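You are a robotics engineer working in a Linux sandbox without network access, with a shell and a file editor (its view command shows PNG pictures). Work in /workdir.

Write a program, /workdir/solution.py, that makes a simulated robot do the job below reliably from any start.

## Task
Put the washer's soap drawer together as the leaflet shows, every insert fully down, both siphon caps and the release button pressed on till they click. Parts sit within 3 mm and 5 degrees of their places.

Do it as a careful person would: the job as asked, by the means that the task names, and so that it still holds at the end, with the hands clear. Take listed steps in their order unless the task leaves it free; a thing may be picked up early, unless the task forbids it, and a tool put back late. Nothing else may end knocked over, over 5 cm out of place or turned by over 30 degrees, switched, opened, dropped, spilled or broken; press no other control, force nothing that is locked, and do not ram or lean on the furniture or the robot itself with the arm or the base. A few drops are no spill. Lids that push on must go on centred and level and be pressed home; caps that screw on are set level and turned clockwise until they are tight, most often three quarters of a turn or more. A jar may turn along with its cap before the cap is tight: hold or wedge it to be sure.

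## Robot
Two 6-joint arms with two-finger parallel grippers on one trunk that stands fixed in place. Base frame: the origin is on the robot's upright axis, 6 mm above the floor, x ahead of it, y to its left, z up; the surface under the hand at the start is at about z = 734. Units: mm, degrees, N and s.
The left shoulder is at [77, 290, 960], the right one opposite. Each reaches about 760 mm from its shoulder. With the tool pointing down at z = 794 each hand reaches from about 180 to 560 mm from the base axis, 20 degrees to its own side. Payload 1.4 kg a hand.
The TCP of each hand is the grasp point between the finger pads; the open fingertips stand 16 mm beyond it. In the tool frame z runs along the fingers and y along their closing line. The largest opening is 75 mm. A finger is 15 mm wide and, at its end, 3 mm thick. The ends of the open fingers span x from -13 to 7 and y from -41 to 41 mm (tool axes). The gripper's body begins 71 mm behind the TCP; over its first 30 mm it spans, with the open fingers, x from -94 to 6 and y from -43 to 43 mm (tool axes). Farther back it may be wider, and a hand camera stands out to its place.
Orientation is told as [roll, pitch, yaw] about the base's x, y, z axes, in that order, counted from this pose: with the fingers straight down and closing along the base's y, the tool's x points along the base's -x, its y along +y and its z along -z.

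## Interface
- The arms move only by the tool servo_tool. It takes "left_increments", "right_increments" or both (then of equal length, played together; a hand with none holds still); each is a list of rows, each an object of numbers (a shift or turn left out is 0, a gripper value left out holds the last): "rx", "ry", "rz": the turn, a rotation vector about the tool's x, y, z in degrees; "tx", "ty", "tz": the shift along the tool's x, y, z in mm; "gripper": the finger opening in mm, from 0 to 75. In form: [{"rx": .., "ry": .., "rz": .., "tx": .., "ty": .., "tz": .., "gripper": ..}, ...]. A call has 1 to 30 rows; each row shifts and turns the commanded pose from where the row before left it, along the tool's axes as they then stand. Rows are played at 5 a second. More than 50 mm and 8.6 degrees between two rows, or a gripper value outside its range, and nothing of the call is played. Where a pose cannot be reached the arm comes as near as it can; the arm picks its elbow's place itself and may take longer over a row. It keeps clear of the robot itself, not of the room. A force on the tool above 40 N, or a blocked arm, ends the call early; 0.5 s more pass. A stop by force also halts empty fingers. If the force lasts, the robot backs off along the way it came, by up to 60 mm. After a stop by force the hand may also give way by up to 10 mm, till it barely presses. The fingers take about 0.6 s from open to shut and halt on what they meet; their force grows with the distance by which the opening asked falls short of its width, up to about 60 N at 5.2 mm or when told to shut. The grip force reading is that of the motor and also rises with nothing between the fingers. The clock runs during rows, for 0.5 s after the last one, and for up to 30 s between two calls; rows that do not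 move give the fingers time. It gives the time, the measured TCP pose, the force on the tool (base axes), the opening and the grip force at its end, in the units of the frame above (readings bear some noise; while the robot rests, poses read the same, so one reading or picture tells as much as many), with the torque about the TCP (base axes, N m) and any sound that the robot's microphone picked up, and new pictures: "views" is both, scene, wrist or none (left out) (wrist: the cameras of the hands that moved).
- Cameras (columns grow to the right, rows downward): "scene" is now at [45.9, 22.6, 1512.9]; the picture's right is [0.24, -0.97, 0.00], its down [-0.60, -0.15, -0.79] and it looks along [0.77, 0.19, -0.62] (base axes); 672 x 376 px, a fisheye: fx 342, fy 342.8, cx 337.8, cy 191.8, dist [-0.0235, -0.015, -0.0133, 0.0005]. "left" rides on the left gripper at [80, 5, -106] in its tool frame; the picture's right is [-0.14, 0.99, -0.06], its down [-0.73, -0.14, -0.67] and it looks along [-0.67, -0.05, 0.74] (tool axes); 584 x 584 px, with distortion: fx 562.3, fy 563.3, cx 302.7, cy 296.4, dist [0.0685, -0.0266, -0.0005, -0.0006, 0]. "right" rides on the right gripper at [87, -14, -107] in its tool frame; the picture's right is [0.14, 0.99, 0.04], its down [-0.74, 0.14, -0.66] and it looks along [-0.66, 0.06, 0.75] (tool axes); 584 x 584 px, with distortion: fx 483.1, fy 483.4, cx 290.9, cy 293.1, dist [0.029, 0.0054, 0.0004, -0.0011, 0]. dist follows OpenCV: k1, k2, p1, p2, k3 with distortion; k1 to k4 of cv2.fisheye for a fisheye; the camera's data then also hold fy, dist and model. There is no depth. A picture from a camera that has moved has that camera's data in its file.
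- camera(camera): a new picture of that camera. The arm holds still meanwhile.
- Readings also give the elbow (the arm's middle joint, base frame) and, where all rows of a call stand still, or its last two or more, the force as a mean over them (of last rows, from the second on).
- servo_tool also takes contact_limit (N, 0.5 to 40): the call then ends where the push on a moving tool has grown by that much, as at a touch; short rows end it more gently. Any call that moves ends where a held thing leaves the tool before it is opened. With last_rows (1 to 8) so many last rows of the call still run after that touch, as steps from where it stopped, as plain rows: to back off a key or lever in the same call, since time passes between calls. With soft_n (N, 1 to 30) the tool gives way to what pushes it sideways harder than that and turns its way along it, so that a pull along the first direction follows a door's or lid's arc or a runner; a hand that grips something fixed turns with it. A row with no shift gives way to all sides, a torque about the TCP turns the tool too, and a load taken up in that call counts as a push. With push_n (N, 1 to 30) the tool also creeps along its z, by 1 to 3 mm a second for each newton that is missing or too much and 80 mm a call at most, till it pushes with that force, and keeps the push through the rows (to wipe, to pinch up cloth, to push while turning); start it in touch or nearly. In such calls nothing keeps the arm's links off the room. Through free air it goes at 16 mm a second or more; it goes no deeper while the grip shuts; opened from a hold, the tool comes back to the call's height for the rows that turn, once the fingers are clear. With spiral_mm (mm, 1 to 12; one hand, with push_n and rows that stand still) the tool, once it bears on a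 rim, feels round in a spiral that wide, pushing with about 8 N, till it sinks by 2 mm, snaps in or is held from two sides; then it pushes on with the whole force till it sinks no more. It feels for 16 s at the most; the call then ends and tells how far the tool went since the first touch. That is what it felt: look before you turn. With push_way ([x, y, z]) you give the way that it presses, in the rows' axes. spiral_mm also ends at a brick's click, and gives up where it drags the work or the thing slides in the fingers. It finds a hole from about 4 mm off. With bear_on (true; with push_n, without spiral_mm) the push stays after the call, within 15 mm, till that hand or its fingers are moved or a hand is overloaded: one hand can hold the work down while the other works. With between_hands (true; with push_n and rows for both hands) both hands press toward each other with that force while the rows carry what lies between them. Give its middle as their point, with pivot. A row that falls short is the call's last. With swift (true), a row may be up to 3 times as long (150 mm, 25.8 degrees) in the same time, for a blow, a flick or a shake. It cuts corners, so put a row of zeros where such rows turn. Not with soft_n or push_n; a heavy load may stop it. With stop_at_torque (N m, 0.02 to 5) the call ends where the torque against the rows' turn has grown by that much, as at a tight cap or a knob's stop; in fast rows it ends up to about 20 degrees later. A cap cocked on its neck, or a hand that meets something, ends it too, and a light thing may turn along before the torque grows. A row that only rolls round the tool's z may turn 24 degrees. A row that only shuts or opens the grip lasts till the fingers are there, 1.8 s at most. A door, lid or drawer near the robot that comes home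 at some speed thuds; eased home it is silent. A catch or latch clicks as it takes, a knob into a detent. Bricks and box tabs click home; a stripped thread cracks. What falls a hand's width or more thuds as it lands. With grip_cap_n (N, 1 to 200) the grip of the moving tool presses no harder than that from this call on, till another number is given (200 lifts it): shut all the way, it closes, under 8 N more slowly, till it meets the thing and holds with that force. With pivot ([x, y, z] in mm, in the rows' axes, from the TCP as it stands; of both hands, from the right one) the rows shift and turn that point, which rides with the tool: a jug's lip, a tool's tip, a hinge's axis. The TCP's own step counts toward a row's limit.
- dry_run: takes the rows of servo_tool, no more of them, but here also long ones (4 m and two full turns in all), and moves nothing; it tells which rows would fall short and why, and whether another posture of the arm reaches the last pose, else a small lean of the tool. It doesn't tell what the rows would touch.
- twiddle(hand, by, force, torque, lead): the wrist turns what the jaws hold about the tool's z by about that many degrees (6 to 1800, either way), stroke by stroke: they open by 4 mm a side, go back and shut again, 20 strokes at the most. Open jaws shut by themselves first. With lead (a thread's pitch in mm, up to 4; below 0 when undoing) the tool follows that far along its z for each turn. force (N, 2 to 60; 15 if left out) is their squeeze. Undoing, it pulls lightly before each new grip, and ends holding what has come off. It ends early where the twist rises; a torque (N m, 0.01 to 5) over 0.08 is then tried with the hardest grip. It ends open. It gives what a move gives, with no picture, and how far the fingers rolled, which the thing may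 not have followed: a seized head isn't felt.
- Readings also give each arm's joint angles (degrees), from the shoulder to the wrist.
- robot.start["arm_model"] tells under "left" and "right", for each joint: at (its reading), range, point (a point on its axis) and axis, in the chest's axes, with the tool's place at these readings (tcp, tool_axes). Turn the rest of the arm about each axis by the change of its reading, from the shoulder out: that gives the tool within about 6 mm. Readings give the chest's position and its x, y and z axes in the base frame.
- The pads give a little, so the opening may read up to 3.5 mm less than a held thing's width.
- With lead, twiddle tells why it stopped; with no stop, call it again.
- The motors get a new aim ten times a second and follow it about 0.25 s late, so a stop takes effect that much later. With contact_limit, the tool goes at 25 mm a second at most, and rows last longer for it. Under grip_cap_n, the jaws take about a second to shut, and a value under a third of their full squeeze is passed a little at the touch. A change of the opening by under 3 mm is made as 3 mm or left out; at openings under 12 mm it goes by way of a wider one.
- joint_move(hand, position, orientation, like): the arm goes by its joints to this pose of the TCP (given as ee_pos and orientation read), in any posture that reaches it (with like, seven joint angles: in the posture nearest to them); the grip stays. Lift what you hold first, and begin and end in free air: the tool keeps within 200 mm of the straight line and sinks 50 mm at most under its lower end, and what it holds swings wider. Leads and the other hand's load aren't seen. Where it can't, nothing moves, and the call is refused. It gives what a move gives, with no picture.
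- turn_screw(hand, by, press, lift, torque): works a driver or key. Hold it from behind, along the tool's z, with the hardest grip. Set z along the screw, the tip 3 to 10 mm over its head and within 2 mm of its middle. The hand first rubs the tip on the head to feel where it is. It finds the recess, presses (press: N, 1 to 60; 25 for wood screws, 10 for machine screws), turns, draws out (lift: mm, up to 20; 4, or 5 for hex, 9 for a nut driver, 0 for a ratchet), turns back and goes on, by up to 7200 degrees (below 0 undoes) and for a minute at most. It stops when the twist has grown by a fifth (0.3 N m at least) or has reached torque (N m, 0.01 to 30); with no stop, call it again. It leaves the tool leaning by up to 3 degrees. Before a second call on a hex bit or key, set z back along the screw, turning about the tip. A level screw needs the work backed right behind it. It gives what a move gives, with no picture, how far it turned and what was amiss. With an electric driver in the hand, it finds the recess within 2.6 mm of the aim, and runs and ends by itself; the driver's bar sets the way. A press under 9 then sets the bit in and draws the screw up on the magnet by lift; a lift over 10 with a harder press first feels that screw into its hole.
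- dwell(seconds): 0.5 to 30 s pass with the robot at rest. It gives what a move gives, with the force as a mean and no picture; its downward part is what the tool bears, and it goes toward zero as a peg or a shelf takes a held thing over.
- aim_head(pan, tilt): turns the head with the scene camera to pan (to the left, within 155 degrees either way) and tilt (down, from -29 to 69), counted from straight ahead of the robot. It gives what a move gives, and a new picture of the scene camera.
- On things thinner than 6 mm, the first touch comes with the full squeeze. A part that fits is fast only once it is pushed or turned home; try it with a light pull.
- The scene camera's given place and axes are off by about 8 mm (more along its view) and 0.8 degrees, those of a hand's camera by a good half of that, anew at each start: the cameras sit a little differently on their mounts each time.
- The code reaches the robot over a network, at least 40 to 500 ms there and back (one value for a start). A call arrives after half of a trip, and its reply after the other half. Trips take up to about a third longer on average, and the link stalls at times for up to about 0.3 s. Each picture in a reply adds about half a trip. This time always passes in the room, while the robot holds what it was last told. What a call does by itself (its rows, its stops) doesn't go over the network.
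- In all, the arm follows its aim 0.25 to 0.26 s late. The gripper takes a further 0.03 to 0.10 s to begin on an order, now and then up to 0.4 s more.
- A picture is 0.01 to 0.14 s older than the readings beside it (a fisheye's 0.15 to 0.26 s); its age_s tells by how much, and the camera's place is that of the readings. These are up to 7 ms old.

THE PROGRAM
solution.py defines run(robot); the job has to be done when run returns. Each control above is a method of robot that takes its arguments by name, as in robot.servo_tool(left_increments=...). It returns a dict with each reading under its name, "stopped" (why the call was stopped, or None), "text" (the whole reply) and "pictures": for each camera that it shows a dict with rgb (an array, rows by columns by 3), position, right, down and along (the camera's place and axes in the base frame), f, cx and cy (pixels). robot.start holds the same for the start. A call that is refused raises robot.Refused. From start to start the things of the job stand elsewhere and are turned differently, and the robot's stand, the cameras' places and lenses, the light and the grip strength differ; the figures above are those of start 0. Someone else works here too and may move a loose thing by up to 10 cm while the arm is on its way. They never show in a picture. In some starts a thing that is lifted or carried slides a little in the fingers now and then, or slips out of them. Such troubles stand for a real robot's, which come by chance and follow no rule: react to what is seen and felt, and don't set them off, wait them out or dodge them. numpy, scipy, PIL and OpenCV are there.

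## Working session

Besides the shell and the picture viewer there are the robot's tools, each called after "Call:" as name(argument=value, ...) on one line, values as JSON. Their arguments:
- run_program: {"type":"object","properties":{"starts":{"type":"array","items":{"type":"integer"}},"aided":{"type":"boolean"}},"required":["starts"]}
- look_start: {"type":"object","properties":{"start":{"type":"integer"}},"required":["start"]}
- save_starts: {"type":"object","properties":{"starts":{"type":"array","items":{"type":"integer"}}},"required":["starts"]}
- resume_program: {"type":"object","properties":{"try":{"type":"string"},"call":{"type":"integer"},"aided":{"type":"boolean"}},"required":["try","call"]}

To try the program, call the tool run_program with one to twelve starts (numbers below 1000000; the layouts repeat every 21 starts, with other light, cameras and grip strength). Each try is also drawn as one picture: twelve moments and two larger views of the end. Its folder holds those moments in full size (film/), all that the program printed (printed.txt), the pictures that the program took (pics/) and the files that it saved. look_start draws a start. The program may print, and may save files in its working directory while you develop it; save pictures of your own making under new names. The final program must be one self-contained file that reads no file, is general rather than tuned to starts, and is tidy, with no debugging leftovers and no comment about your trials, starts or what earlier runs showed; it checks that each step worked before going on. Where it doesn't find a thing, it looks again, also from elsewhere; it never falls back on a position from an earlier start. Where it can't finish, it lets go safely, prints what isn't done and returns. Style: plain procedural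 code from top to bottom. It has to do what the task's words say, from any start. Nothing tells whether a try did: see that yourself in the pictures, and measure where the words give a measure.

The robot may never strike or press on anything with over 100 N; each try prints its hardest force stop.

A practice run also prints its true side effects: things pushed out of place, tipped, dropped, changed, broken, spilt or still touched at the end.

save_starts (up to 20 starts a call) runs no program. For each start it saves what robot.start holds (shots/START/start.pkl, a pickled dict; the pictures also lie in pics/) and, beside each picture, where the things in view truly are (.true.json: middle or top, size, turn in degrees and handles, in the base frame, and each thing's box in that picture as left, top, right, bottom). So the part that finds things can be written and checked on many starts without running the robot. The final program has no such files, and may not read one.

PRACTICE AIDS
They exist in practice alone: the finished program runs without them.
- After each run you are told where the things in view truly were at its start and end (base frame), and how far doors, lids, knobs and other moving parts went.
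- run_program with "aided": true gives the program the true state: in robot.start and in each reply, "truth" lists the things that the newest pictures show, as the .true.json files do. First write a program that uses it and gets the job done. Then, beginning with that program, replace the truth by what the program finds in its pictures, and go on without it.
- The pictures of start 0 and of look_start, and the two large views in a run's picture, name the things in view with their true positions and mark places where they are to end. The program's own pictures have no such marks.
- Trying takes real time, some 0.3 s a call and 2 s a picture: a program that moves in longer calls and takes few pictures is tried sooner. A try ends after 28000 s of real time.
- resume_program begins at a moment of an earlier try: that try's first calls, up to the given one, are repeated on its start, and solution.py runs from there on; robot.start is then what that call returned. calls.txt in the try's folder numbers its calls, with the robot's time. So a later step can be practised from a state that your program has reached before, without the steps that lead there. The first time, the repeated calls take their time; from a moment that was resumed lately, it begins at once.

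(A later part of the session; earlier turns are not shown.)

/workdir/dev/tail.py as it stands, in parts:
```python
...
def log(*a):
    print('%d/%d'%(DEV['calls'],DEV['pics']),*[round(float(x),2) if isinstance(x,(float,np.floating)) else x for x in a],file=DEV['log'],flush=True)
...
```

```bash
cd /workdir && cat src/i_insert.py src/z_run.py
```

```text
# ---------------------------------------------------------------------------
# Putting a held part into the drawer
# ---------------------------------------------------------------------------
def shows_drawer(view, point):
    """Whether a hand's view shows the drawer about where it should be. If so the view's pose is mended by it,
    most exactly about the given point."""
    hidden = np.any([view["range"] < 0] + [covered(view, *held) for held in shapes_in_hands()], 0)
    bare, expected = dict(edged(view), range=view["range"] * ~hidden), WORLD["drawer"]
    shifts = shift_grid(9, 0.7, *view["pose"][:3, :2].T)
    scores = score_shifts(bare, STATION, expected, shifts, 4, 700)
    guess = shifted(expected, shifts[np.argmax(scores * (1 - 0.02 * norm(shifts, axis=1)))])
    fits = [fit_edges([bare], STATION, start, trust([1] * 3 + [0.2] * 3), (7, 5, 3, 2), shapes_besides(), expected, point)
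            for start in (guess, expected)]
    fit = max(fits, key=lambda choice: choice["score"] - 0.01 * norm(difference(choice["pose"], expected, point)[:3]))
    if fit["score"] < 0.48:
        fit = max(fit, search_about(bare, STATION, expected, 16, 1.5), key=lambda choice: choice["score"])
    play_in_blocks = trust([0.4, 0.2, 0.1, 0.05, 0.05, 0.1], expected[:3, :3])
    fit = fit_edges([bare], DRAWER, fit["pose"], play_in_blocks, (2, 1.5, 1.5), shapes_besides(), pivot=point)
    log("  drawer", view["camera"], fit["score"], fit["count"], difference(fit["pose"], expected, point))
    keep("drawer", view, fit)
    if fit["score"] < 0.42 or fit["count"] < 50:
        return False
    mend(view, expected, fit["pose"])
    return True


def find_drawer_again(robot, hand):
    """Find the board with the head, and with a free hand the drawer, which can slide between its blocks."""
    overview(robot)
    view = look_at(robot, hand, apply(WORLD["drawer"], 25 * Z), [-25 * SIDE[hand]], 330, 60)
    shifts = np.vstack([shift_grid(6, 2) - WORLD["board"][:3, 0] * slide for slide in range(0, 120, 8)])
    guess = shifted(WORLD["board"], shifts[score_shifts(view, DRAWER, WORLD["board"], shifts, 5, 400).argmax()])
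    fit = search_about(view, DRAWER, guess, 24, 6)
    log("drawer again", fit["score"], difference(fit["pose"], WORLD["drawer"], WORLD["drawer"][:3, 3]))
    if fit["score"] < 0.42:
        raise Trouble("the drawer is no longer between its blocks")
    step = difference(fit["pose"], WORLD["drawer"], WORLD["drawer"][:3, 3]) * (1, 1, 0, 0, 0, 1)
    move = nudged(np.eye(4), step, WORLD["drawer"][:3, 3])
    WORLD["drawer"] = move @ WORLD["drawer"]
    for part in WORLD["parts"]:
        if part.get("done"):
            part["pose"] = move @ part["pose"]


def watch(robot, holder, point):
    """Bring the free hand to where its camera sees a point of the other from the side. Tells whether it can."""
    watcher, balls = other_hand(holder), balls_at(holder, ARMS[holder]["q"])
    balls = np.vstack([balls + (0, 0, height, 0) for height in (-50, 0, 30)])
    azimuths = azimuth_of(tool_now(holder)[:3, 1]) + np.array([-15, 15, 165, 195])
    try:
        travel(robot, watcher, view_joints(watcher, point - 45 * Z, azimuths, 250, 50, 75, balls)[0], WIDE_OPEN, False)
    except Trouble:
        return False
    return True


def views_of(robot, cameras, point):
    """Those views of these hands that show the drawer."""
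    return [view for view in [hand_view(robot, camera) for camera in cameras] if shows_drawer(view, point)]


def take_aim(robot, cameras, radius):
    """See how the part in the first of these hands stands to the drawer. Tells whether the drawer is there."""
    hand = cameras[0]
    part = ARMS[hand]["held"]
    check_hold(hand)
    views = views_of(robot, cameras, apply(tool_now(hand) @ part["in_hand"], 5 * Z))
    if views and not see_in_hand(hand, views, radius):
        raise Trouble(f"the {part['kind']} is not to be seen in the hand")
    return bool(views)


def misplacement(hand, seat):
    """Shift and turn of the held part from its seat, along the drawer's axes."""
    miss = difference(tool_now(hand) @ ARMS[hand]["held"]["in_hand"], seat, seat[:3, 3])
    return (miss.reshape(2, 3) @ WORLD["drawer"][:3, :3]).ravel()


def tool_for(hand, seat, offset):
    """The tool pose at which the held part is so far shifted and turned from its seat."""
    step = (np.reshape(offset, (2, 3)) @ WORLD["drawer"][:3, :3].T).ravel()
    return nudged(seat, step, seat[:3, 3]) @ inv(ARMS[hand]["held"]["in_hand"])


def line_up(robot, hand, step, seat):
    """Bring the held part just over the mouth of its seat. Gives the hands that see it; none if the drawer is gone."""
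    part = ARMS[hand]["held"]
    entry = np.r_[step["landing"], step["mouth"] - step["seat"][2], step["tilt"]]
    come_over(robot, hand, tool_for(hand, seat, entry), OVER_DRAWER - step["mouth"])
    cameras = [hand] + [other_hand(hand)] * watch(robot, hand, apply(tool_now(hand) @ part["in_hand"], 10 * Z))
    for radius in (7, 3):
        if not take_aim(robot, cameras, radius):
            return []
        goal, miss = tool_for(hand, seat, entry), misplacement(hand, seat) - entry
        if norm(miss[:3] - 8 * Z) > 7 or norm(miss[3:5]) > 2 or radius > 3:
            arc = point_slopes(hand, PINCH)[:3, 1]
            go_straight(robot, hand, shifted(goal, 8 * arc / arc[2]), 7)
        settle(robot, hand, goal, part["in_hand"][:3, 3], radius / 4, lowered=True)
        log("lined up", wrist_change(hand, goal, part["in_hand"][:3, 3], True)[1], misplacement(hand, seat) - entry)
    return cameras


def land(robot, hand, step, seat):
    """Lower the part by the shoulder till it bears on something. Gives that bearing, or None if the part has sunk in."""
    depth, bearing, now = step["mouth"] - step["seat"][2], 1.1, misplacement(hand, seat)
    for _ in range(9):
        before = now
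        lean_on(robot, hand, bearing, -2 * Z * (now[2] < depth + 2.5))
        now = misplacement(hand, seat)
        log("  land", bearing, now - (0, 0, depth, 0, 0, 0), ARMS[hand]["force"])
        if now[2] < depth - step["sunk"]:
            return None
        if before[2] - now[2] < 1:
            if ARMS[hand]["force"][2] > 2.5 or bearing > 1.7:
                break
            bearing += 0.35
    return bearing


def feel_in(robot, cameras, step, seat):
    """Land the part on the mouth of its seat. While it sits on the rim, see where it is, and push it the way
    it has to go, harder till it slides. Tells whether it has sunk into its seat."""
    hand, depth, guides = cameras[0], step["mouth"] - step["seat"][2], list(step["guides"])
    for looks_left in range(3 + len(guides), -1, -1):
        bearing = land(robot, hand, step, seat)
        if bearing is None or not looks_left or not take_aim(robot, cameras, 3):
            break
        start = now = misplacement(hand, seat)
        entered = start[2] < depth and not step["snaps"]
        way = (guides[0] if entered else step["landing"]) - start[:2]
        guides = guides[1:] or guides if entered else guides
        log("  on rim", start - (0, 0, depth, 0, 0, 0))
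        if norm(way) > 7 + norm(step["landing"]) * 1.3 or abs(start[5]) > 2.5 and not step["snaps"]:
            break
        for force in (2.5, 3.7, 4.9) if entered else (1.3, 1.9, 2.6, 3.4, 4.3):
            twist = 0 if step["snaps"] else np.clip(1.4 * (step["tilt"][2] - now[5]), -1.2, 1.2)
            lean_on(robot, hand, bearing, WORLD["drawer"][:3, :2] @ unit(way) * force - 2 * Z, twist)
            now = misplacement(hand, seat)
            log("  feel", force, now - (0, 0, depth, 0, 0, 0), ARMS[hand]["force"])
            if start[2] - now[2] > 2.5 or (now - start)[:2] @ unit(way) > norm(way) + 0.5 + force / 2:
                break
    return bearing is None and norm(misplacement(hand, seat)[:2]) < 4.5


def has_snapped():
    return bool(WORLD["sounds"]) and WORLD["sounds"][-1] != "pop"


def push_home(robot, hand, step, home, point):
    """Push a point of the tool down till the tool is home, harder while it does not move. Tells whether it got there.
    The push on the overhanging tab leans towards the drawer, which would tip up otherwise."""
    arm, force, height = ARMS[hand], 0.0, apply(tool_now(hand) - home, point)[2]
    way = -Z - 0.25 * WORLD["drawer"][:3, 0] * (step["kind"] == "button")
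    for _ in range(30):
        before = height
        q = joints_for(hand, shifted(home, max(height - np.clip(height, 3, 10), -4) * Z))
        if q is None:
            break
        aim = q + lead_for(hand, q - arm["q"], slow=True) + lead_for_force(hand, point, force * way)
        play(robot, hand, list(np.linspace(arm["aim"], aim, 4)[1:]) + [aim])
        height = apply(tool_now(hand) - home, point)[2]
        log("  push", force, (difference(tool_now(hand), home, apply(home, point)).reshape(2, 3) @ WORLD["drawer"][:3, :3]).ravel(), arm["force"], arm["gap"])
        if before - height < 1.5 or height < 0.5:
            force += 4
        if has_snapped() or height < -13 or force > (33 if step["snaps"] else 16 if height > 0.5 else 8):
            break
    relax(robot, hand)
    log("relaxed", apply(tool_now(hand) - home, point))
    return apply(tool_now(hand) - home, point)[2] < 4.5 or has_snapped()


def press_on(robot, hand, step, seat):
    """Press a part that was let go loose on its seat with the lowest corner of the shut fingertips."""
    top, rotation = apply(seat, KINDS[step["kind"]]["shape"]["size"] * Z), tool_now(hand)[:3, :3]
    corner = np.array([np.clip(-60 * rotation[2, 0], -5, 5), 0, FINGERTIP])
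    home = within_reach(hand, pose(top, rotation) @ pose(-corner))
    relax(robot, hand, 0)
    views_of(robot, [hand], top)
    go_straight(robot, hand, shifted(home, 8 * Z), 7)
    settle(robot, hand, home, corner)
    push_home(robot, hand, step, home, corner)
    rise(robot, hand, 50, 7)


def is_seated(robot, cameras, part, step, seat):
    """Look whether a part that was pushed home and let go sits fully down."""
    views = views_of(robot, cameras, seat[:3, 3] + 30 * Z)
    fit = track(part, views, seat, trust([0.3, 0.3, 3, 0.4, 0.4, 0.3]), np.outer(np.arange(-2, 50, 0.7), Z)) if views else None
    log("RESULT", step["name"], fit and fit["merit"], fit and difference(fit["pose"], seat, fit["pivot"]), WORLD["sounds"])
    if step["snaps"]:
        return has_snapped()
    if fit and fit["merit"] > 0.3:
        part["pose"] = fit["pose"]
    elif not inspect(robot, part):
        raise lose(part)
    miss = difference(part["pose"], seat, apply(seat, KINDS[part["kind"]]["shape"]["middle"]))
    return norm(miss[:3]) < 2.7 and angle_between(part["pose"][:3, 2], Z) < 4


def insert(robot, hand, step, target):
    """Put the held part in its seat and let go of it."""
    part, in_drawer = ARMS[hand]["held"], inv(WORLD["drawer"]) @ target
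    for _ in range(5):
        seat = WORLD["drawer"] @ in_drawer
        cameras = line_up(robot, hand, step, seat)
        WORLD["sounds"].clear()
        if not cameras:
            find_drawer_again(robot, other_hand(hand))
        elif (feel_in(robot, cameras, step, seat)
              and push_home(robot, hand, step, seat @ inv(part["in_hand"]), part["in_hand"][:3, 3])):
            let_go(robot, hand, 8)
            for _ in range(2):
                if step["snaps"] and not has_snapped():
                    press_on(robot, hand, step, seat)
            if not is_seated(robot, cameras, part, step, seat):
                raise Trouble(f"the {step['name']} is not fully down")
            part.update(pose=seat, done=True)
            return
        else:
            lift(robot, hand, OVER_DRAWER - step["seat"][2] - misplacement(hand, seat)[2])
    raise Trouble(f"the {step['name']} does not go in")


# ---------------------------------------------------------------------------
# The job
# ---------------------------------------------------------------------------
def is_in_the_way(other, part, step):
    """Whether a part could be brought to its seat if the other were not there."""
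    place, other["pose"] = other["pose"], None
    move = plan_move(part, step)
    other["pose"] = place
    return move is not None


def next_move(robot, step):
    """The part to move next for a step, and its move: a part for the step, or else one that is in its way."""
    loose = [part for part in WORLD["parts"] if not part.get("done")]
    wanted = [part for part in loose if part["kind"] == step["kind"]]
    for part in loose:
        if part["pose"] is None:
            search_for(robot, part)
    seat = apply(WORLD["drawer"], step["seat"])
    wanted.sort(key=lambda part: (not part.get("in work"), norm(part["pose"][:3, 3] - seat)))
    for part in wanted:
        if not inspect(robot, part):
            raise lose(part)
        move = plan_move(part, step)
        if move:
            part["in work"] = True
            return part, move
    spots = np.array([wanted[0]["pose"][:3, 3], seat])
    near = [(norm(part["pose"][:3, 3] - spots, axis=1).min(), part) for part in loose if part is not wanted[0]]
    culprits = ([part for distance, part in near if distance < 250 and is_in_the_way(part, wanted[0], step)]
                or [part for distance, part in near if distance < 80])
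    for part in sorted(culprits, key=lambda culprit: REGRIP_COST[culprit["kind"]]):
        move = inspect(robot, part) and plan_move(part, None)
        if move:
            return part, move
    raise Trouble(f"the {step['name']} cannot be gripped where it lies")


def do_step(robot, step):
    """Move parts till this step of the leaflet is done; after a mishap, look again and go on from there."""
    mishaps = []
    for _ in range(18):
        try:
            for hand in HANDS:
                if ARMS[hand]["held"]:
                    put_aside(robot, hand)
            checkpoint(step["name"])
            part, move = next_move(robot, step)
            log("PLAN", step["name"], part["kind"], move["hand"], move["final"], bool(move["passed_on"]), move["opening"], [round(np.degrees(np.arcsin((move[k] @ grip_table("left", part["kind"])[0][move["grip"]])[2, 0]))) for k in ("start", "target")], move["start"][:3, 3], move["target"][:3, 3])
            take(robot, part, move)
            if move["passed_on"]:
                move = move["passed_on"]
                hand_over(robot, part, move)
            if move["final"]:
                insert(robot, move["hand"], step, move["target"])
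                return
            set_down(robot, move["hand"], move["target"])
        except Trouble as trouble:
            log("TROUBLE", trouble)
            mishaps.append(trouble)
            if len(mishaps) > 7:
                raise
    raise Trouble(f"the {step['name']} could not be brought to its place")


def run(robot):
    left_to_do = list(STEPS)
    try:
        get_bearings(robot)
        survey(robot)
        find_parts(robot)
        for step in STEPS:
            do_step(robot, step)
            left_to_do.pop(0)
    except (Trouble, robot.Refused) as trouble:
        print(f"Stopped because {trouble}. Not done: {', '.join(step['name'] for step in left_to_do)}.")
    for hand in HANDS:
        try:
            if ARMS[hand].get("held"):
                put_aside(robot, hand)
            if "board" in WORLD:
                travel(robot, hand, parked(hand))
        except (Trouble, robot.Refused) as trouble:
            print(f"The {hand} hand is not clear: {trouble}.")
    if not left_to_do:
        print("The soap drawer is put together.")
```

```bash
cd /workdir && cat src/e_arm.py src/c_things.py
```

```text
# ---------------------------------------------------------------------------
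# Moving. The joints are springs with dry friction, so each is commanded
# a little beyond where it should stop; that lead is learnt along the way.
# ---------------------------------------------------------------------------
STIFFNESS = np.radians([80.0, 80.0, 80.0, 10.0, 10.0, 10.0])
FIRST_LEADS = np.array([[-0.3, -1.6, -1.0, -0.5, -0.75, -0.8], [0.35, 1.2, 0.6, 0.65, 0.8, 0.8]])
SLOW_FRICTION = np.array([1, 1.35, 1, 1, 1, 1])
SHOULDER, ROLL = np.eye(6)[[1, 5]]
# An arm's errors: joint offsets, sag of the joints under load, the camera's mount, the arm's base.
ERROR_SPREADS = np.array([2, 2, 2, 3, 3, 3] + [0.1, 0.15, 0.15, 1, 1, 0.5] + [4] * 3 + [0.4] * 3 + [2] * 3 + [0.4] * 3)


class Trouble(Exception):
    """A step did not go as planned."""


def weight_torques(hand, q):
    """Roughly the torques (N m) that hold the arm up."""
    def energy(angles):
        elbow = 264 * np.cos(np.radians(angles[1]))
        wrist = elbow + (turn(Y * (angles[1] + angles[2] - 90)) @ (245, 0, 60))[2]
        return 0.00981 * (0.9 * apply(forward(hand, angles), (-40, 0, -100))[2] + wrist + 1.5 * elbow)
    return (np.array([energy(q + step) for step in np.eye(6) * 0.01]) - energy(q)) / np.radians(0.01)


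def model_tool(hand, q, errors=None, torques=None):
    """Where the tool is, by the arm's known errors, when the joints read q."""
    errors = ARMS[hand]["errors"] if errors is None else errors
    torques = weight_torques(hand, q) if torques is None else torques
    return nudged(forward(hand, q + errors[:6] - errors[6:12] * torques), errors[18:], np.array([60, 300 * SIDE[hand], 960]))


def true_tool(hand, q):
    """The same, mended by what the hand's camera saw last if that was near by."""
    tool, (seen_at, step) = model_tool(hand, q), ARMS[hand]["mend"]
    return nudged(tool, step * np.exp(-(norm(tool[:3, 3] - seen_at) / 150) ** 4), seen_at)


def tool_now(hand):
    return true_tool(hand, ARMS[hand]["q"])


def joints_for(hand, tool):
    """The joint readings at which the tool really has this pose, or None."""
    q = inverse(hand, tool) - ARMS[hand]["offsets"]
    for _ in range(3):
        if np.isfinite(q).all():
            q = q + inverse(hand, tool) - inverse(hand, true_tool(hand, q))
    return q if (q > JOINT_LOW + 1).all() and (q < JOINT_HIGH - 1).all() and q[2] > 20 else None


def within_reach(hand, goal):
    """A tool pose, leaning outwards a little where the arm would be too nearly stretched."""
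    across = unit(np.cross(Z, goal[:3, 3] - (60, 300 * SIDE[hand], 0)))
    for lean in range(10):
        tool = nudged(goal, np.r_[0, 0, 0, -lean * across], apply(goal, PINCH))
        q = joints_for(hand, tool)
        if q is not None and q[2] > 32:
            return tool
    return goal


def balls_at(hand, q):
    return arm_balls(hand, q + ARMS[hand]["offsets"], ARMS[hand]["gap"])


def other_hand(hand):
    return HANDS[hand == "left"]


def note_readings(reply):
    WORLD["sounds"] += re.findall(r"snap|click|pop", " ".join(re.findall(r"heard:.*", reply.get("text", ""))))
    for hand in HANDS:
        if hand + "_ee_pos" in reply:
            q = inverse(hand, read_pose(reply, hand))
            ARMS[hand].update(gap=reply[hand + "_finger_gap"], force=np.array(reply[hand + "_ft_force"]))
            if np.isfinite(q).all():
                ARMS[hand]["q"] = q


def jump(robot, hand, tool):
    """A free move by the joints, which also makes the commanded pose known."""
    angles = Rotation.from_matrix(tool[:3, :3] @ DOWN).as_euler("xyz", degrees=True)
    try:
        note_readings(robot.joint_move(hand=hand, position=tool[:3, 3].tolist(), orientation=angles.tolist()))
    except robot.Refused as refusal:
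        raise Trouble(f"a move of the {hand} arm was refused: {refusal}") from refusal
    ARMS[hand].update(aim=inverse(hand, tool), astray=False)


def play(robot, hand, aims, gap=None):
    """Command one set of joint angles after the other."""
    arm, rows = ARMS[hand], []
    for aim in np.clip(aims, JOINT_LOW, JOINT_HIGH):
        whole = inv(forward(hand, arm["aim"])) @ forward(hand, aim)
        count = int(max(norm(whole[:3, 3]) / 47, norm(turn_vector(whole)) / 8.3)) + 1
        tools = [forward(hand, q) for q in np.linspace(arm["aim"], aim, count + 1)]
        for change in (inv(a) @ b for a, b in zip(tools, tools[1:])):
            rows.append(dict(zip(("tx", "ty", "tz", "rx", "ry", "rz"), np.r_[change[:3, 3], turn_vector(change)].tolist())))
        arm["aim"] = aim
    if gap is not None:
        rows[0]["gripper"] = float(np.clip(gap, 0, WIDE_OPEN))
    for first in range(0, len(rows), 30):
        reply = robot.servo_tool(**{hand + "_increments": rows[first:first + 30]})
        note_readings(reply)
        if reply["stopped"] or "out of reach" in reply["text"]:
            arm.update(aim=arm["q"], astray=True)
            raise Trouble(f"the {hand} arm was stopped: {reply['stopped'] or 'out of reach'}")


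def lead_for(hand, change, slow=False):
    """The commands' lead that moves joints the way of the change and leaves the others at rest."""
    down, up = ARMS[hand]["leads"]
    return (up + down) / 2 + (up - down) / 2 * np.sign(change) * (np.abs(change) > 0.15) * (SLOW_FRICTION if slow else 1)


def relax(robot, hand, gap=None):
    """Gently take the tension out of the joints, and set the fingers."""
    tense, slack = ARMS[hand]["aim"], ARMS[hand]["q"] + lead_for(hand, np.zeros(6))
    play(robot, hand, list(np.linspace(tense, slack, int(np.abs(tense - slack).max()) + 2)[1:]) + [slack], gap)


def jog(robot, hand, way):
    """The smallest move of the shoulder, down (1) or up (-1). Tells whether the tool was free to go."""
    before, height = ARMS[hand]["q"], tool_now(hand)[2, 3]
    for extra in (0.85, 1.25, 1.8, 2.5):
        play(robot, hand, [before + lead_for(hand, way * SHOULDER) + way * extra * SHOULDER] * 2)
        if way > 0 and ARMS[hand]["force"][2] > 3:
            break
        if way * (ARMS[hand]["q"] - before)[1] > 0.25:
            return way * (height - tool_now(hand)[2, 3]) > 1.2
    return False


def follow(robot, hand, path, stride=35.0, gap=None, learn=True):
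    """Go through the joint angles of a path, the tool by about the stride (mm) a row."""
    arm = ARMS[hand]
    corners, aims = [arm["q"]] + list(path), []
    for start, end in zip(corners, corners[1:]):
        sweep = jacobian(hand, (start + end) / 2) @ (end - start)
        count = int(max(norm(sweep[:3]) / stride, norm(sweep[3:]) / min(7.5, stride / 2))) + 1
        aims += list(np.linspace(start, end, count + 1)[1 if aims else 0:] + lead_for(hand, end - start, not learn))
    play(robot, hand, aims + aims[-1:] * 2, gap)
    if learn:
        for joint in np.flatnonzero(np.abs(corners[-1] - corners[-2]) > 1):
            way = int(corners[-1][joint] > corners[-2][joint])
            surprise = arm["aim"][joint] - arm["q"][joint] - arm["leads"][way, joint]
            arm["leads"][way, joint] += 0.3 * np.clip(surprise, -0.7, 0.7)


def go_straight(robot, hand, goal, stride=10.0, learn=False):
    start = tool_now(hand)
    step = difference(goal, start, start[:3, 3])
    shares = np.linspace(0, 1, int(norm(step[:3]) / 25) + 2)[1:]
    path = [joints_for(hand, nudged(start, step * share, start[:3, 3])) for share in shares]
    if path[-1] is None:
        raise Trouble(f"the {hand} hand cannot reach its goal")
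    follow(robot, hand, [q for q in path if q is not None], stride, learn=learn)


def point_slopes(hand, point):
    """The Jacobian of a point that rides with the tool."""
    slopes = jacobian(hand, ARMS[hand]["q"] + ARMS[hand]["offsets"])
    slopes[:3] += np.cross(np.radians(slopes[3:].T), tool_now(hand)[:3, :3] @ point).T
    return slopes


def lead_for_force(hand, point, force):
    """The commands' lead with which a point of the tool exerts a force (N)."""
    return np.degrees(point_slopes(hand, point)[:3].T @ force) / 1000 / STIFFNESS


def lean_on(robot, hand, bearing, force, twist=0.0):
    """Let the shoulder bear down by so many degrees beyond its friction, while the fingers or what they hold
    exert a force and are twisted about the upright by so many degrees."""
    arm = ARMS[hand]
    point = arm["held"]["in_hand"][:3, 3] if arm["held"] else PINCH
    change = bearing * SHOULDER + twist / point_slopes(hand, point)[5, 5] * ROLL
    aim = arm["q"] + change + lead_for(hand, change) + lead_for_force(hand, point, force)
    aim[1] -= lead_for_force(hand, point, force * Z)[1]
    play(robot, hand, list(np.linspace(arm["aim"], aim, int(np.abs(aim - arm["aim"])[3:].max()) + 2)[1:]) + [aim])


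def wrist_change(hand, goal, point, lowered=False, axes=np.eye(3)):
    """The change of the wrist's joints that brings a point of the tool in line, along the third of the axes, with its
    place in the goal pose, and the miss that it mends. If the shoulder is yet to lower the tool, its arc is allowed for."""
    here, both = tool_now(hand), np.kron(np.eye(2), axes.T)
    slopes, miss = both @ point_slopes(hand, point), both @ difference(goal, here, apply(here, point))
    rows, joints = ([0, 1, 5, 2], [3, 4, 5, 1]) if lowered else ([0, 1, 5], [3, 4, 5])
    change = np.r_[0, 0, 0, np.linalg.lstsq(slopes[np.ix_(rows, joints)], miss[rows], rcond=0.01)[0][:3]]
    return change, miss - slopes[:, 1] * miss[2] / slopes[2, 1] if lowered else miss


def nudge_wrist(robot, hand, change, boost, extra=0.0):
    """Turn the wrist's joints a little. The boost grows for those that lag."""
    before, way = ARMS[hand]["q"], np.sign(change) * (np.abs(change) > (1, 1, 1, 0.06, 0.08, 0.25))
    sides = (way > 0).astype(int), np.arange(6)
    change = np.clip(change, -2, 2) * np.abs(way)
    play(robot, hand, [before + change + lead_for(hand, way) + way * boost[sides] + extra] * 2)
    boost[sides] += 0.8 * np.clip(way * (before + change - ARMS[hand]["q"]), -0.3, 0.5)


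def settle(robot, hand, goal, point=PINCH, tolerance=1.0, lowered=False, axes=np.eye(3), tries=7):
    """Bring a point of the tool over its place in the goal pose. The large joints move in jerks,
    so this is left to the wrist."""
    boost = np.zeros((2, 6))
    for _ in range(tries):
        change, miss = wrist_change(hand, goal, point, lowered, axes)
        if norm(miss[:2]) < tolerance and abs(miss[5]) < tolerance:
            break
        nudge_wrist(robot, hand, change, boost)


def raised(hand, q, height):
    """Joint angles with the tool so much higher, leaning outwards as far as the wrist needs it."""
    tool, across = forward(hand, q), turn(Z * q[0]) @ Y
    for lean in range(0, 60, 4):
        high = inverse(hand, nudged(tool, np.r_[height * Z, -lean * across], tool[:3, 3]))
        if (high > np.minimum(q, JOINT_LOW + 3) - 0.1).all() and (high < np.maximum(q, JOINT_HIGH - 3) + 0.1).all() \
                and high[2] > min(q[2] - 1, 30):
            return high
    return q - (0, height / 8, 0, 0, 0, 0)


def path_room(hand, path, obstacles):
    """The least free space of an arm along a path of joint angles."""
    poses = np.vstack([np.linspace(a, b, int(np.abs((b - a) * (2, 2, 2, 1, 1, 0.6)).max() / 3) + 2)
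                       for a, b in zip(path, path[1:])])
    balls = np.vstack([balls_at(hand, q) for q in poses])
    other = balls_at(other_hand(hand), ARMS[other_hand(hand)]["q"])
    return clearances(balls, obstacles + [(GROUND, WORLD["board"])]).min(), ball_gap(balls, other)


def parked(hand):
    return inverse(hand, pose((270, 450 * SIDE[hand], 980), DOWN))


def get_clear(robot, hand):
    """After a stop, go up into free air and make the commanded pose known again. The other arm gives way if it must."""
    try:
        rise(robot, hand, 70)
    except Trouble:
        other = other_hand(hand)
        follow(robot, other, [raised(other, ARMS[other]["q"], 30) + (12 * SIDE[other], 0, 0, 0, 0, 0)], 10, learn=False)
        rise(robot, hand, 40)
    jump(robot, hand, forward(hand, np.clip(ARMS[hand]["q"], JOINT_LOW + 2, JOINT_HIGH - 2)))


def travel(robot, hand, goal, gap=None, yielding=True):
    """Go to these joint angles over all that stands in the way; the other arm makes room if it must."""
    if goal is None:
        raise Trouble(f"the {hand} hand cannot reach its goal")
    if ARMS[hand]["astray"]:
        get_clear(robot, hand)
    start, obstacles, choices = ARMS[hand]["q"], obstacles_besides(), []
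    wanted = min(18, path_room(hand, [start] * 2, obstacles)[0] - 3, path_room(hand, [goal] * 2, obstacles)[0] - 3)
    least = 30 if norm((forward(hand, goal) - forward(hand, start))[:2]) < 50 else 85
    for height, drawn_in in ((least, 0), (110, 0), (140, 0), (100, 25), (180, 0), (150, 45), (60, 0)):
        ends = [raised(hand, q, max(WORLD["board"][2, 3] + height - (balls_at(hand, q) @ (0, 0, 1, -1)).min(), 0))
                for q in (start, goal)]
        over = [ends[0], (ends[0] + ends[1]) / 2 + drawn_in * np.array([0, -1, 1, 0, 0, 0]), ends[1]]
        path = [start] + over + [goal]
        room, apart = path_room(hand, path, obstacles)
        choices.append((min(room - wanted, path_room(hand, over, obstacles)[0] - 18, FAR if yielding else apart - 30), apart, path))
        if choices[-1][0] >= 0:
            break
    margin, apart, path = max(choices, key=lambda choice: choice[0])
    if margin < -15:
        raise Trouble(f"there is no free way for the {hand} hand")
    if apart < 30 and yielding and norm(goal - parked(hand)) > 1:
        travel(robot, other_hand(hand), parked(other_hand(hand)))
    follow(robot, hand, [q for before, q in zip(path, path[1:]) if np.abs(q - before).max() > 0.01] or [goal], gap=gap)


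def come_over(robot, hand, goal, height, gap=None):
    """Travel to so high above a tool pose, leaning if it is not to be reached otherwise."""
    high, low = joints_for(hand, shifted(goal, height * Z)), joints_for(hand, goal)
    travel(robot, hand, raised(hand, low, height) if high is None and low is not None else high, gap)


def rise(robot, hand, height, stride=10.0):
    """Lift the tool straight up."""
    q = ARMS[hand]["q"]
    follow(robot, hand, [raised(hand, q, h) for h in np.linspace(0, height, int(height / 25) + 2)[1:]], stride, learn=False)


# ---------------------------------------------------------------------------
# The drawer and its parts. The drawer's frame has its origin under the middle
# of the body, x towards the button's tab and y towards the lane with the tubes.
# A part's frame lies in the middle of its underside, with the drawer's axes
# when the part is in its place.
# ---------------------------------------------------------------------------
def mirrored(boxes):
    return list(boxes) + [(x0, x1, -y1, -y0, z0, z1) for x0, x1, y0, y1, z0, z1 in boxes]


def rib_pair(x, lane):
    return [(x - 1.5, x + 1.5, *sorted((lane * y, lane * (y + 4))), 3, 44) for y in (1.5, 53)]


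LANE = 29.25
BOARD_THICKNESS = 12.0
DRAWER_BOXES = ([(-110, 110, -60, 60, 0, 3), (-110, -107, -60, 60, 3, 48), (107, 110, -60, 60, 3, 48),
                 (-107, 107, -1.5, 1.5, 3, 48), (-114.1, -110, -20, 20, 0, 48), (-117.1, -114.1, -30, 30, 0, 48),
                 (110, 140, -12, 12, 30, 36), (11.6, 107, 1.5, 5.5, 38, 41.5), (11.6, 107, 53, 57, 38, 41.5)]
                + mirrored([(-107, 107, 57, 60, 3, 48)]) + rib_pair(-3.5, 1) + rib_pair(3.5, 1)
                + rib_pair(-28.5, -1) + rib_pair(-21.5, -1) + rib_pair(60.6, -1))
DRAWER_ROUNDS = [(-58, LANE, 9, 3, 7), (-58, LANE, 4.5, 7, 29), (65, LANE, 9, 3, 7), (65, LANE, 4.5, 7, 29),
                 (128, 0, 4, 36, 45)]
BLOCKS = mirrored([(-90, -50, 60.6, 70.6, 0, 12), (50, 90, 60.6, 70.6, 0, 12), (110.6, 120.6, 25, 50, 0, 12)])
RACKS = [(x, x + 8, y - 30, y + 30, 0, 14) for x in (-230, -218) for y in (-25, 80)]
BOARD_BOX = (-350, 350, -80, 160, -BOARD_THICKNESS, 0)

DRAWER = make_shape(DRAWER_BOXES + BLOCKS, DRAWER_ROUNDS, spacing=2.5)
STATION = make_shape(DRAWER_BOXES + BLOCKS + RACKS + [BOARD_BOX], DRAWER_ROUNDS, spacing=3.5)
FIXTURES = make_shape(BLOCKS + RACKS, spacing=20)
BOARD = make_shape([np.add(BOARD_BOX, (1, -1, 1, -1, 0, -1))], spacing=300)
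GROUND = make_shape([BOARD_BOX, (-900, 900, -600, 600, -300, -BOARD_THICKNESS)], spacing=300)
LEAFLET_LEAN = 25.0
LEAFLET = make_shape([(-210, 210, 0, 3, 0, 297)], spacing=8)
LEAFLET_FOOT = make_shape([(-215, 215, 0, 260, 0, 3)], spacing=50)

CAP = make_shape(rounds=[(0, 0, 8, 0, 28)], rings=[(4.75, 0)], spacing=1.2, bevel=0.25)
BUTTON = make_shape(rounds=[(0, 0, 10, 0, 14)], rings=[(4.0, 0)], spacing=1.2, bevel=0.5)
DIVIDER, GATE = (make_shape([(-1.5, 1.5, -27.25, 27.25, 0, height), (-1.5, 1.5, -12, 12, height, 62)], spacing=1.5, bevel=0.18)
                 for height in (44, 38))
STRAINER = make_shape([(-21.8, 21.8, -27.25, 27.25, 0, 2), (-21.8, -18.8, -27.25, 27.25, 2, 36),
                       (18.8, 21.8, -27.25, 27.25, 2, 36), (-2, 2, -24.25, 24.25, 32, 36), (-2, 2, -12, 12, 36, 62)]
                      + mirrored([(-18.8, 18.8, 24.25, 27.25, 2, 36)]), bevel=0.45)
GRILLE = make_shape([(-16, 16, -6, 6, 5, 23)] + mirrored([(-50.5, 50.5, 19, 27.25, 0, 5)])
                    + [(x0, x1, -19, 19, 0, 5) for x0, x1 in
                       ((-50.5, -44), (-40, -36), (-32, -28), (-24, 24), (28, 32), (36, 40), (44, 50.5))])
PANEL = make_shape([(-14, 0, -75, 75, 0, 66), (0, 7, -35, 35, 48, 53), (-14.1, -14, -45.7, 45.7, 7.1, 29.9)]
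                   + mirrored([(0, 7, 30.8, 35, 0, 48), (4, 7, 22, 30.8, 0, 48)]), bevel=0.75)

HALF_TURNS = [pose(rotation=turn(Z * a)) for a in (0, 180)]
FINE_TURNS = [pose(rotation=turn(Z * a)) for a in range(0, 360, 5)]
ALL_TURNS = FINE_TURNS[::3]
UPRIGHT, ON_SIDE, UPSIDE_DOWN = np.eye(3), turn(Y * 90), turn(Y * 180)
BORE = shift_grid(3, 1), [6.5 * way[:3, 0] for way in ALL_TURNS], Z, 0.75
PULL_FIELD = ([(-14, y, z) for y in (-40, -10, 0, 10, 40) for z in (14, 19, 24)],
              [(-14, y, 35) for y in (-10, 0, 10)] + [(-14, y, z) for y in (-52, 52) for z in (14, 24)], X, 0.86)
MAKESHIFT = 12

# alike: turns that leave the part the same. rests: how it can lie on the table.
# grips: (point, closing direction, width, reluctance) of the ways to take it. keep off: what a finger could catch on.
# mark: what tells its two sides apart: dark points, light points, the way into them, their ratio, the turn-over.
KINDS = {
    "cap": {"shape": CAP, "colour": "blue", "alike": ALL_TURNS, "rests": [ON_SIDE, UPRIGHT, UPSIDE_DOWN],
            "grips": [((0, 0, 19), Y, 16, 0), ((0, 0, 11), Y, 16, 0.6), ((0, 0, 14), Z, 28, 1.5)],
            "mark": (*BORE, pose(28 * Z, UPSIDE_DOWN))},
    "button": {"shape": BUTTON, "colour": "orange", "alike": ALL_TURNS, "rests": [UPRIGHT, ON_SIDE, UPSIDE_DOWN],
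               "grips": [((0, 0, 8.5), Y, 20, 0), ((0, 0, 5.5), Y, 20, 0.3), ((0, 0, 7), Z, 14, 1.5)],
               "mark": (*BORE, pose(14 * Z, UPSIDE_DOWN))},
    "divider": {"shape": DIVIDER, "colour": "grey", "alike": HALF_TURNS, "rests": [UPRIGHT, ON_SIDE],
                "grips": [((0, 0, 52), X, 3, 0), ((0, 0, 20), Y, 54.5, MAKESHIFT)]},
    "grille": {"shape": GRILLE, "colour": "blue", "alike": HALF_TURNS, "rests": [UPRIGHT, UPSIDE_DOWN],
               "grips": [((0, 0, 16), Y, 12, 0), ((0, 0, 16), X, 32, 1), ((4, 0, 19), Y, 12, 3),
                         ((0, 0, 2.5), Y, 54.5, MAKESHIFT)]},
    "strainer": {"shape": STRAINER, "colour": "yellow", "alike": HALF_TURNS, "rests": [UPRIGHT, ON_SIDE, turn(X * 90)],
                 "grips": [((0, 0, 51), X, 4, 0), ((0, 0, 16), X, 43.6, MAKESHIFT), ((0, 0, 16), Y, 54.5, MAKESHIFT)]},
    "panel": {"shape": PANEL, "colour": "grey", "alike": HALF_TURNS[:1], "rests": [UPRIGHT, ON_SIDE, turn(Y * -90)],
              "grips": ([((-7, y, 63.2), X, 14, abs(y) / 16) for y in (0, 25, -25, 50, -50)]
                        + [((-7, y, 64.8), X, 14, abs(y) / 16 + 0.2) for y in (0, 25, -25)]
                        + [((-7, y, 33), Z, 66, MAKESHIFT) for y in (40, -40)]),
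              "keep off": [make_shape([(0, 7, -35, 35, 48, 54.3)])],
              "mark": (*PULL_FIELD, pose(-14 * X, turn(Z * 180)))},
}
KINDS["gate"] = dict(KINDS["divider"], shape=GATE, colour="green")

# The leaflet's steps in their order. seat: the part's place in the drawer. mouth: the height at which its underside
# first meets the drawer. It is offered with a tilt over the landing spot, so that its lowest corner enters first,
# and is then pushed towards one guide after the other till it has sunk in so far.
STEPS = [dict(zip(("name", "kind", "seat", "mouth", "tilt", "landing", "guides", "sunk", "snaps"), row)) for row in (
    ("first siphon cap", "cap", (-58, LANE, 7.8), 30.5, (0, 0, 0), (0, 0), [(0, 0)], 4, True),
    ("second siphon cap", "cap", (65, LANE, 7.8), 30.5, (0, 0, 0), (0, 0), [(0, 0)], 4, True),
    ("divider", "divider", (0, LANE, 3.7), 48, (3, 0, 0), (0, 2), [(0, -1.5)], 6, False),
    ("grille", "grille", (56, LANE, 40.2), 48, (3, 1, -0.3), (-1, 2), [(1, -1.5)], 4.5, False),
    ("liquid gate", "gate", (-25, -LANE, 3.7), 48, (3, 0, 0), (0, 2), [(0, -1.5)], 6, False),
    ("strainer", "strainer", (84.5, -LANE, 3), 48, (3, 3, 0), (-1, 2), [(1.5, -1.5)], 6, False),
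    ("release button", "button", (128, 0, 36.5), 45.5, (0, 0, 0), (0, 0), [(0, 0)], 3, True),
    ("front panel", "panel", (-117.5, 0, 0.8), 48, (5, 0, 0.4), (-2.8, -12), [(1.5, -12), (4, 3), (0, 2)], 7, False))]
```

```bash
cd /workdir && ls runs/034_start4011 && cat dev/rel.py dev/sum.sh && for s in 4011:385 4013:414 4016:731 4021:483; do r=${s%:*}; c=${s#*:}; echo == $r; awk -v c=$c '{split($1,a,"/"); if (a[1]+0>=c-22 && a[1]+0<=c+1) print}' runs/034_start$r/log.txt | cut -c1-220; done
```

```text
calls.txt
film
film.png
kept.pkl
log.txt
pics
printed.txt
replies.pkl
solution.py
state_0029.pkl
state_0048.pkl
state_0073.pkl
state_0116.pkl
state_0136.pkl
state_0172.pkl
state_0210.pkl
state_0248.pkl
state_0292.pkl
state_0332.pkl
state_0370.pkl
state_0385.pkl
"""rel.py start name from to : true place of a thing in the drawer's frame"""
exec(open('/workdir/dev/load.py').read())
run=sys.argv[1] if '/' in sys.argv[1] else sorted(glob.glob('runs/*_start'+sys.argv[1]))[-1]
R=pickle.load(open(run+'/replies.pkl','rb'));D=None
for i,r in enumerate(R,1):
    for t in r[3].get('truth',[]) or []:
        if t['name']=='soap drawer': D=pose(t['centre'],turn(Z*t['yaw']))@pose((-11.5,0,-24));d=t
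    for t in r[3].get('truth',[]) or []:
        if sys.argv[2] in t['name'] and int(sys.argv[3])<=i<=int(sys.argv[4]): print(i,apply(inv(D),t['centre']),round(t['yaw']-d['yaw'],1),t.get('tilt'),t['centre'],d['centre'],d['yaw'])
#!/bin/bash
# sum.sh [runprefix] : brief summary of a batch
p=${1:-$(ls -d /workdir/runs/* | tail -1 | xargs basename | cut -d_ -f1)}
for d in /workdir/runs/${p}_*; do echo "== $(basename $d) plans $(grep -c PLAN $d/log.txt) lineups $(( $(grep -c 'lined up' $d/log.txt)/2 )) rims $(grep -c "on rim" $d/log.txt) results $(grep -c RESULT $d/log.txt)"; grep -E "${2:-TROUBLE|!! }" $d/log.txt | grep -v "None \['heard: snap'\]" | cut -c1-170; done
== 4011
363/84 !! None ['heard: snap']
363/84   push 8.0 [-0.4 -0.4 -2.6 -0.2  0.1  0. ] [ 0.7 -2.3 13.3] 18.7
364/84 relaxed [-0.2 -0.2 -1.1]
370/86   drawer right 0.78 359 [ 0.4  0.2  1.  -0.  -0.2  0. ]
370/86   drawer left 0.71 668 [-0.1  0.  -0.  -0.   0.  -0. ]
370/86 RESULT release button 0.72 [ 0.   0.1 -0.7  0.  -0.   0. ] ['snap']
370/86 checkpoint front panel
372/87   registered 0.68 245 [ 0.8 -1.3 -0.8  0.   0.  -0.3]
372/87 inspect panel 0.63 [-0.6  0.3  0.4 -0.2 -0.1  0.2]
372/87    end -1 0.52 1.08
372/87   plan cost 6.27
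372/87 PLAN front panel panel left False False 40.0 [-5, -5] [519.6 334.8 753.7] [284.9 -44.9 741. ]
374/88   registered 0.82 65 [-0.7  3.2  0.9  0.1 -0.1  0.3]
374/88 take panel 0.69 415 [0.2 3.2 0.2 0.4 0.6 0.4]
376/88   descend [-0.5 -1.3 -0.2] 0
379/88 gripped 13.3 [ 1.  -0.1  0.   0.5 -0.4 -0.1]
381/88 lift [-0.9 -0.3 -4.1]
385/88 !! stopped in row 4 (left hand): the held thing left the tool; the commanded pose is now the measured one []
385/88 TROUBLE the left arm was stopped: stopped in row 4 (left hand): the held thing left the tool; the commanded pose is now the measured one
385/88 TROUBLE the panel is not where it should be
385/88 checkpoint front panel
== 4013
392/83   push 12.0 [-0.8 -0.6 -2.  -0.2  0.3  0. ] [ 1.5 -2.4 17.7] 18.9
393/83 !! None ['heard: snap']
393/83   push 16.0 [-0.3 -0.7 -2.7 -0.2  0.1  0. ] [ 1.4 -3.  16.3] 18.9
394/83 relaxed [ 0.2 -0.5 -0.6]
400/85   drawer right 0.82 346 [ 0.1 -0.7  1.5 -0.1 -0.  -0.1]
400/85   drawer left 0.76 684 [-0.   0.4 -0.1 -0.   0.  -0. ]
400/85 RESULT release button 0.74 [ 0.1  0.1 -0.7  0.  -0.  -0. ] ['snap']
400/85 checkpoint front panel
402/86   registered 0.65 417 [ 1.3  0.2 -0.6 -0.   0.1 -0.2]
402/86 inspect panel 0.67 [-0.3 -0.5 -0.1 -0.2 -0.3  0.2]
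402/86    end 1 0.47 0.65
402/86   plan cost 0.6
402/86 PLAN front panel panel left True False 40.0 [-10, -10] [508.2 270.8 758.3] [478.5  75.9 759.2]
404/87   registered 0.79 98 [ 1.2  0.2 -0.6  0.1 -0.1  0.1]
404/87 take panel 0.67 370 [-0.7 -0.1 -0.   0.7  0.3  0.1]
409/87   descend [-2.4  3.7 -2. ] 0
412/87 gripped 13.4 [-0.2  0.7 -1.2 -1.  -0.2  0.3]
414/87 !! stopped in row 7 (left hand): the held thing left the tool; the commanded pose is now the measured one []
414/87 TROUBLE the left arm was stopped: stopped in row 7 (left hand): the held thing left the tool; the commanded pose is now the measured one
414/87 TROUBLE the panel is not where it should be
414/87 checkpoint front panel
== 4016
709/168   land 1.1 [-0.2 -0.2 -1.8 -0.6 -0.2  0.4] [1.5 0.  3.9]
710/168   land 1.1 [ 0.3 -1.1 -8.6 -0.8 -0.4  0.4] [-3.6 -1.   1.7]
711/168   push 0.0 [-0.2  0.1  1.4  0.3 -0.1 -0.1] [4.2 0.3 1. ] 18.7
712/168   push 4.0 [-1.6 -0.2 -0.1  0.2 -0.1  0.2] [-2.2 -1.7  5.1] 18.7
713/168   push 8.0 [-1.8 -0.7 -0.8  0.1 -0.   0.2] [-2.8 -1.1 11.5] 18.7
714/168 !! None ['heard: snap']
714/168   push 12.0 [-1.9 -0.9 -2.2 -0.1  0.1  0.1] [-1.9 -2.2 14.2] 18.7
715/168 relaxed [-0.1  1.4 -0.1]
721/170   drawer right 0.84 229 [ 0.2  1.4  1.  -0.2 -0.1  0.2]
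721/170   drawer left 0.72 726 [ 0.1  0.2  0.3 -0.1 -0.   0. ]
721/170 RESULT release button 0.71 [-0.   0.1 -0.6  0.1  0.  -0. ] ['snap']
721/170 checkpoint front panel
723/171   registered 0.67 220 [ 0.2 -0.4  0.3  0.1 -0.1 -0.1]
723/171 inspect panel 0.66 [ 0.6 -0.1 -0.1  0.3 -0.   0.5]
723/171    end -1 0.44 0.94
723/171   plan cost 1.11
723/171 PLAN front panel panel left True False 40.0 [-20, -20] [559.5 220.2 756.9] [491.4  51.4 758.1]
725/172   registered 0.76 274 [ 0.9  2.1 -0.2 -0.2  0.1  0.1]
725/172 take panel 0.71 472 [-1.5  0.6 -0.1 -0.2  0.1 -0.2]
726/172   descend [ 0.   0.3 -0.2] 0
728/172 gripped 13.4 [ 0.1  0.2  0.4  0.  -0.3 -0.4]
730/172 lift [-0.2 -0.8 -3.5]
731/172 !! stopped in row 6 (left hand): the held thing left the tool; the commanded pose is now the measured one []
731/172 TROUBLE the left arm was stopped: stopped in row 6 (left hand): the held thing left the tool; the commanded pose is now the measured one
731/172 TROUBLE the panel is not where it should be
731/172 checkpoint front panel
== 4021
463/98   drawer right 0.64 355 [-0.2 -0.9  1.8  0.4 -0.2  0.1]
463/98   drawer left 0.72 723 [ 0.1  0.2 -0.1 -0.   0.  -0. ]
463/98 RESULT release button 0.52 [ 0.   0.1 -1.  -0.1 -0.1 -0. ] ['snap']
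463/98 checkpoint front panel
465/99   registered 0.58 885 [-1.7  0.3  1.2  0.1  0.   0.1]
465/99 inspect panel 0.64 [ 0.2  0.2 -0.2 -0.3 -0.1 -0.6]
465/99    end -1 0.53 0.98
465/99   plan cost 6.49
465/99 PLAN front panel panel left False False 40.0 [0, 0] [411.5 235.7 756.2] [283.9  23.5 744.7]
467/100   registered 0.62 417 [-0.8  1.7 -1.3 -0.1 -0.   0.1]
467/100 take panel 0.76 318 [-0.3 -0.1  0.   0.4  0.2  0.6]
474/100   descend [ 3.1 -7.4  1.1] 0
479/100 gripped 13.4 [ 1.7 -0.2  3.4  2.   0.4 -0.1]
481/100 lift [-0.5  0.  -3.8]
483/100 !! stopped in row 16 (left hand): the held thing left the tool; the commanded pose is now the measured one []
483/100 TROUBLE the left arm was stopped: stopped in row 16 (left hand): the held thing left the tool; the commanded pose is now the measured one
483/100 TROUBLE the panel is not where it should be
483/100 checkpoint front panel
```

```bash
cd /workdir && cat > dev/slips.py <<'EOF'
import glob,re,sys,collections
tot=collections.Counter();n=collections.Counter()
for d in sorted(glob.glob('runs/0[12][0-9]_*')+glob.glob('runs/03[0-9]_*')+glob.glob('runs/04[0-9]_*')):
    try: L=open(d+'/log.txt').read().split('\n')
    except: continue
    if len(sys.argv)>1 and d.split('/')[1][:3]<sys.argv[1]: continue
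    kind=None;grip='';idx=0;out=[]
    for l in L:
        if ' PLAN ' in l:
            m=re.search(r'(cap|divider|grille|gate|strainer|button|panel) (left|right)',l)
            kind=m.group(1) if m else None
        if ' lift ' in l: n[kind]+=1;idx+=1
        if ' gripped ' in l: grip=l
        if '!!' in l and 'left the tool' in l:
            out.append(f"{kind}#{idx}@{l.split('/')[0]}({grip.split('/')[0]})");tot[kind]+=1
    if out: print(d.split('/')[1],' '.join(out))
print(tot,n)
EOF
python dev/slips.py 020
```

```text
023_start14 panel#9@580(577)
023_start17 strainer#3@231(117) gate#7@552(548)
026_start228 cap#4@136(130)
031_start2023 panel#11@404(400)
032_start2031 cap#5@153(149) panel#14@520(516)
032_start3006 cap#5@169(165)
032_start3015 panel#12@438(406)
034_start4011 panel#11@385(379)
034_start4013 panel#11@414(412)
034_start4016 panel#18@731(728)
034_start4018 cap#4@127(122)
034_start4021 button#9@344(340) panel#13@483(479)
035_start6026 cap#5@202(172)
035_start6047 cap#0@72(50)
Counter({'panel': 8, 'cap': 6, 'strainer': 1, 'gate': 1, 'button': 1}) Counter({'cap': 530, 'panel': 140, 'grille': 110, 'button': 105, 'strainer': 97, 'divider': 89, 'gate': 82})
```

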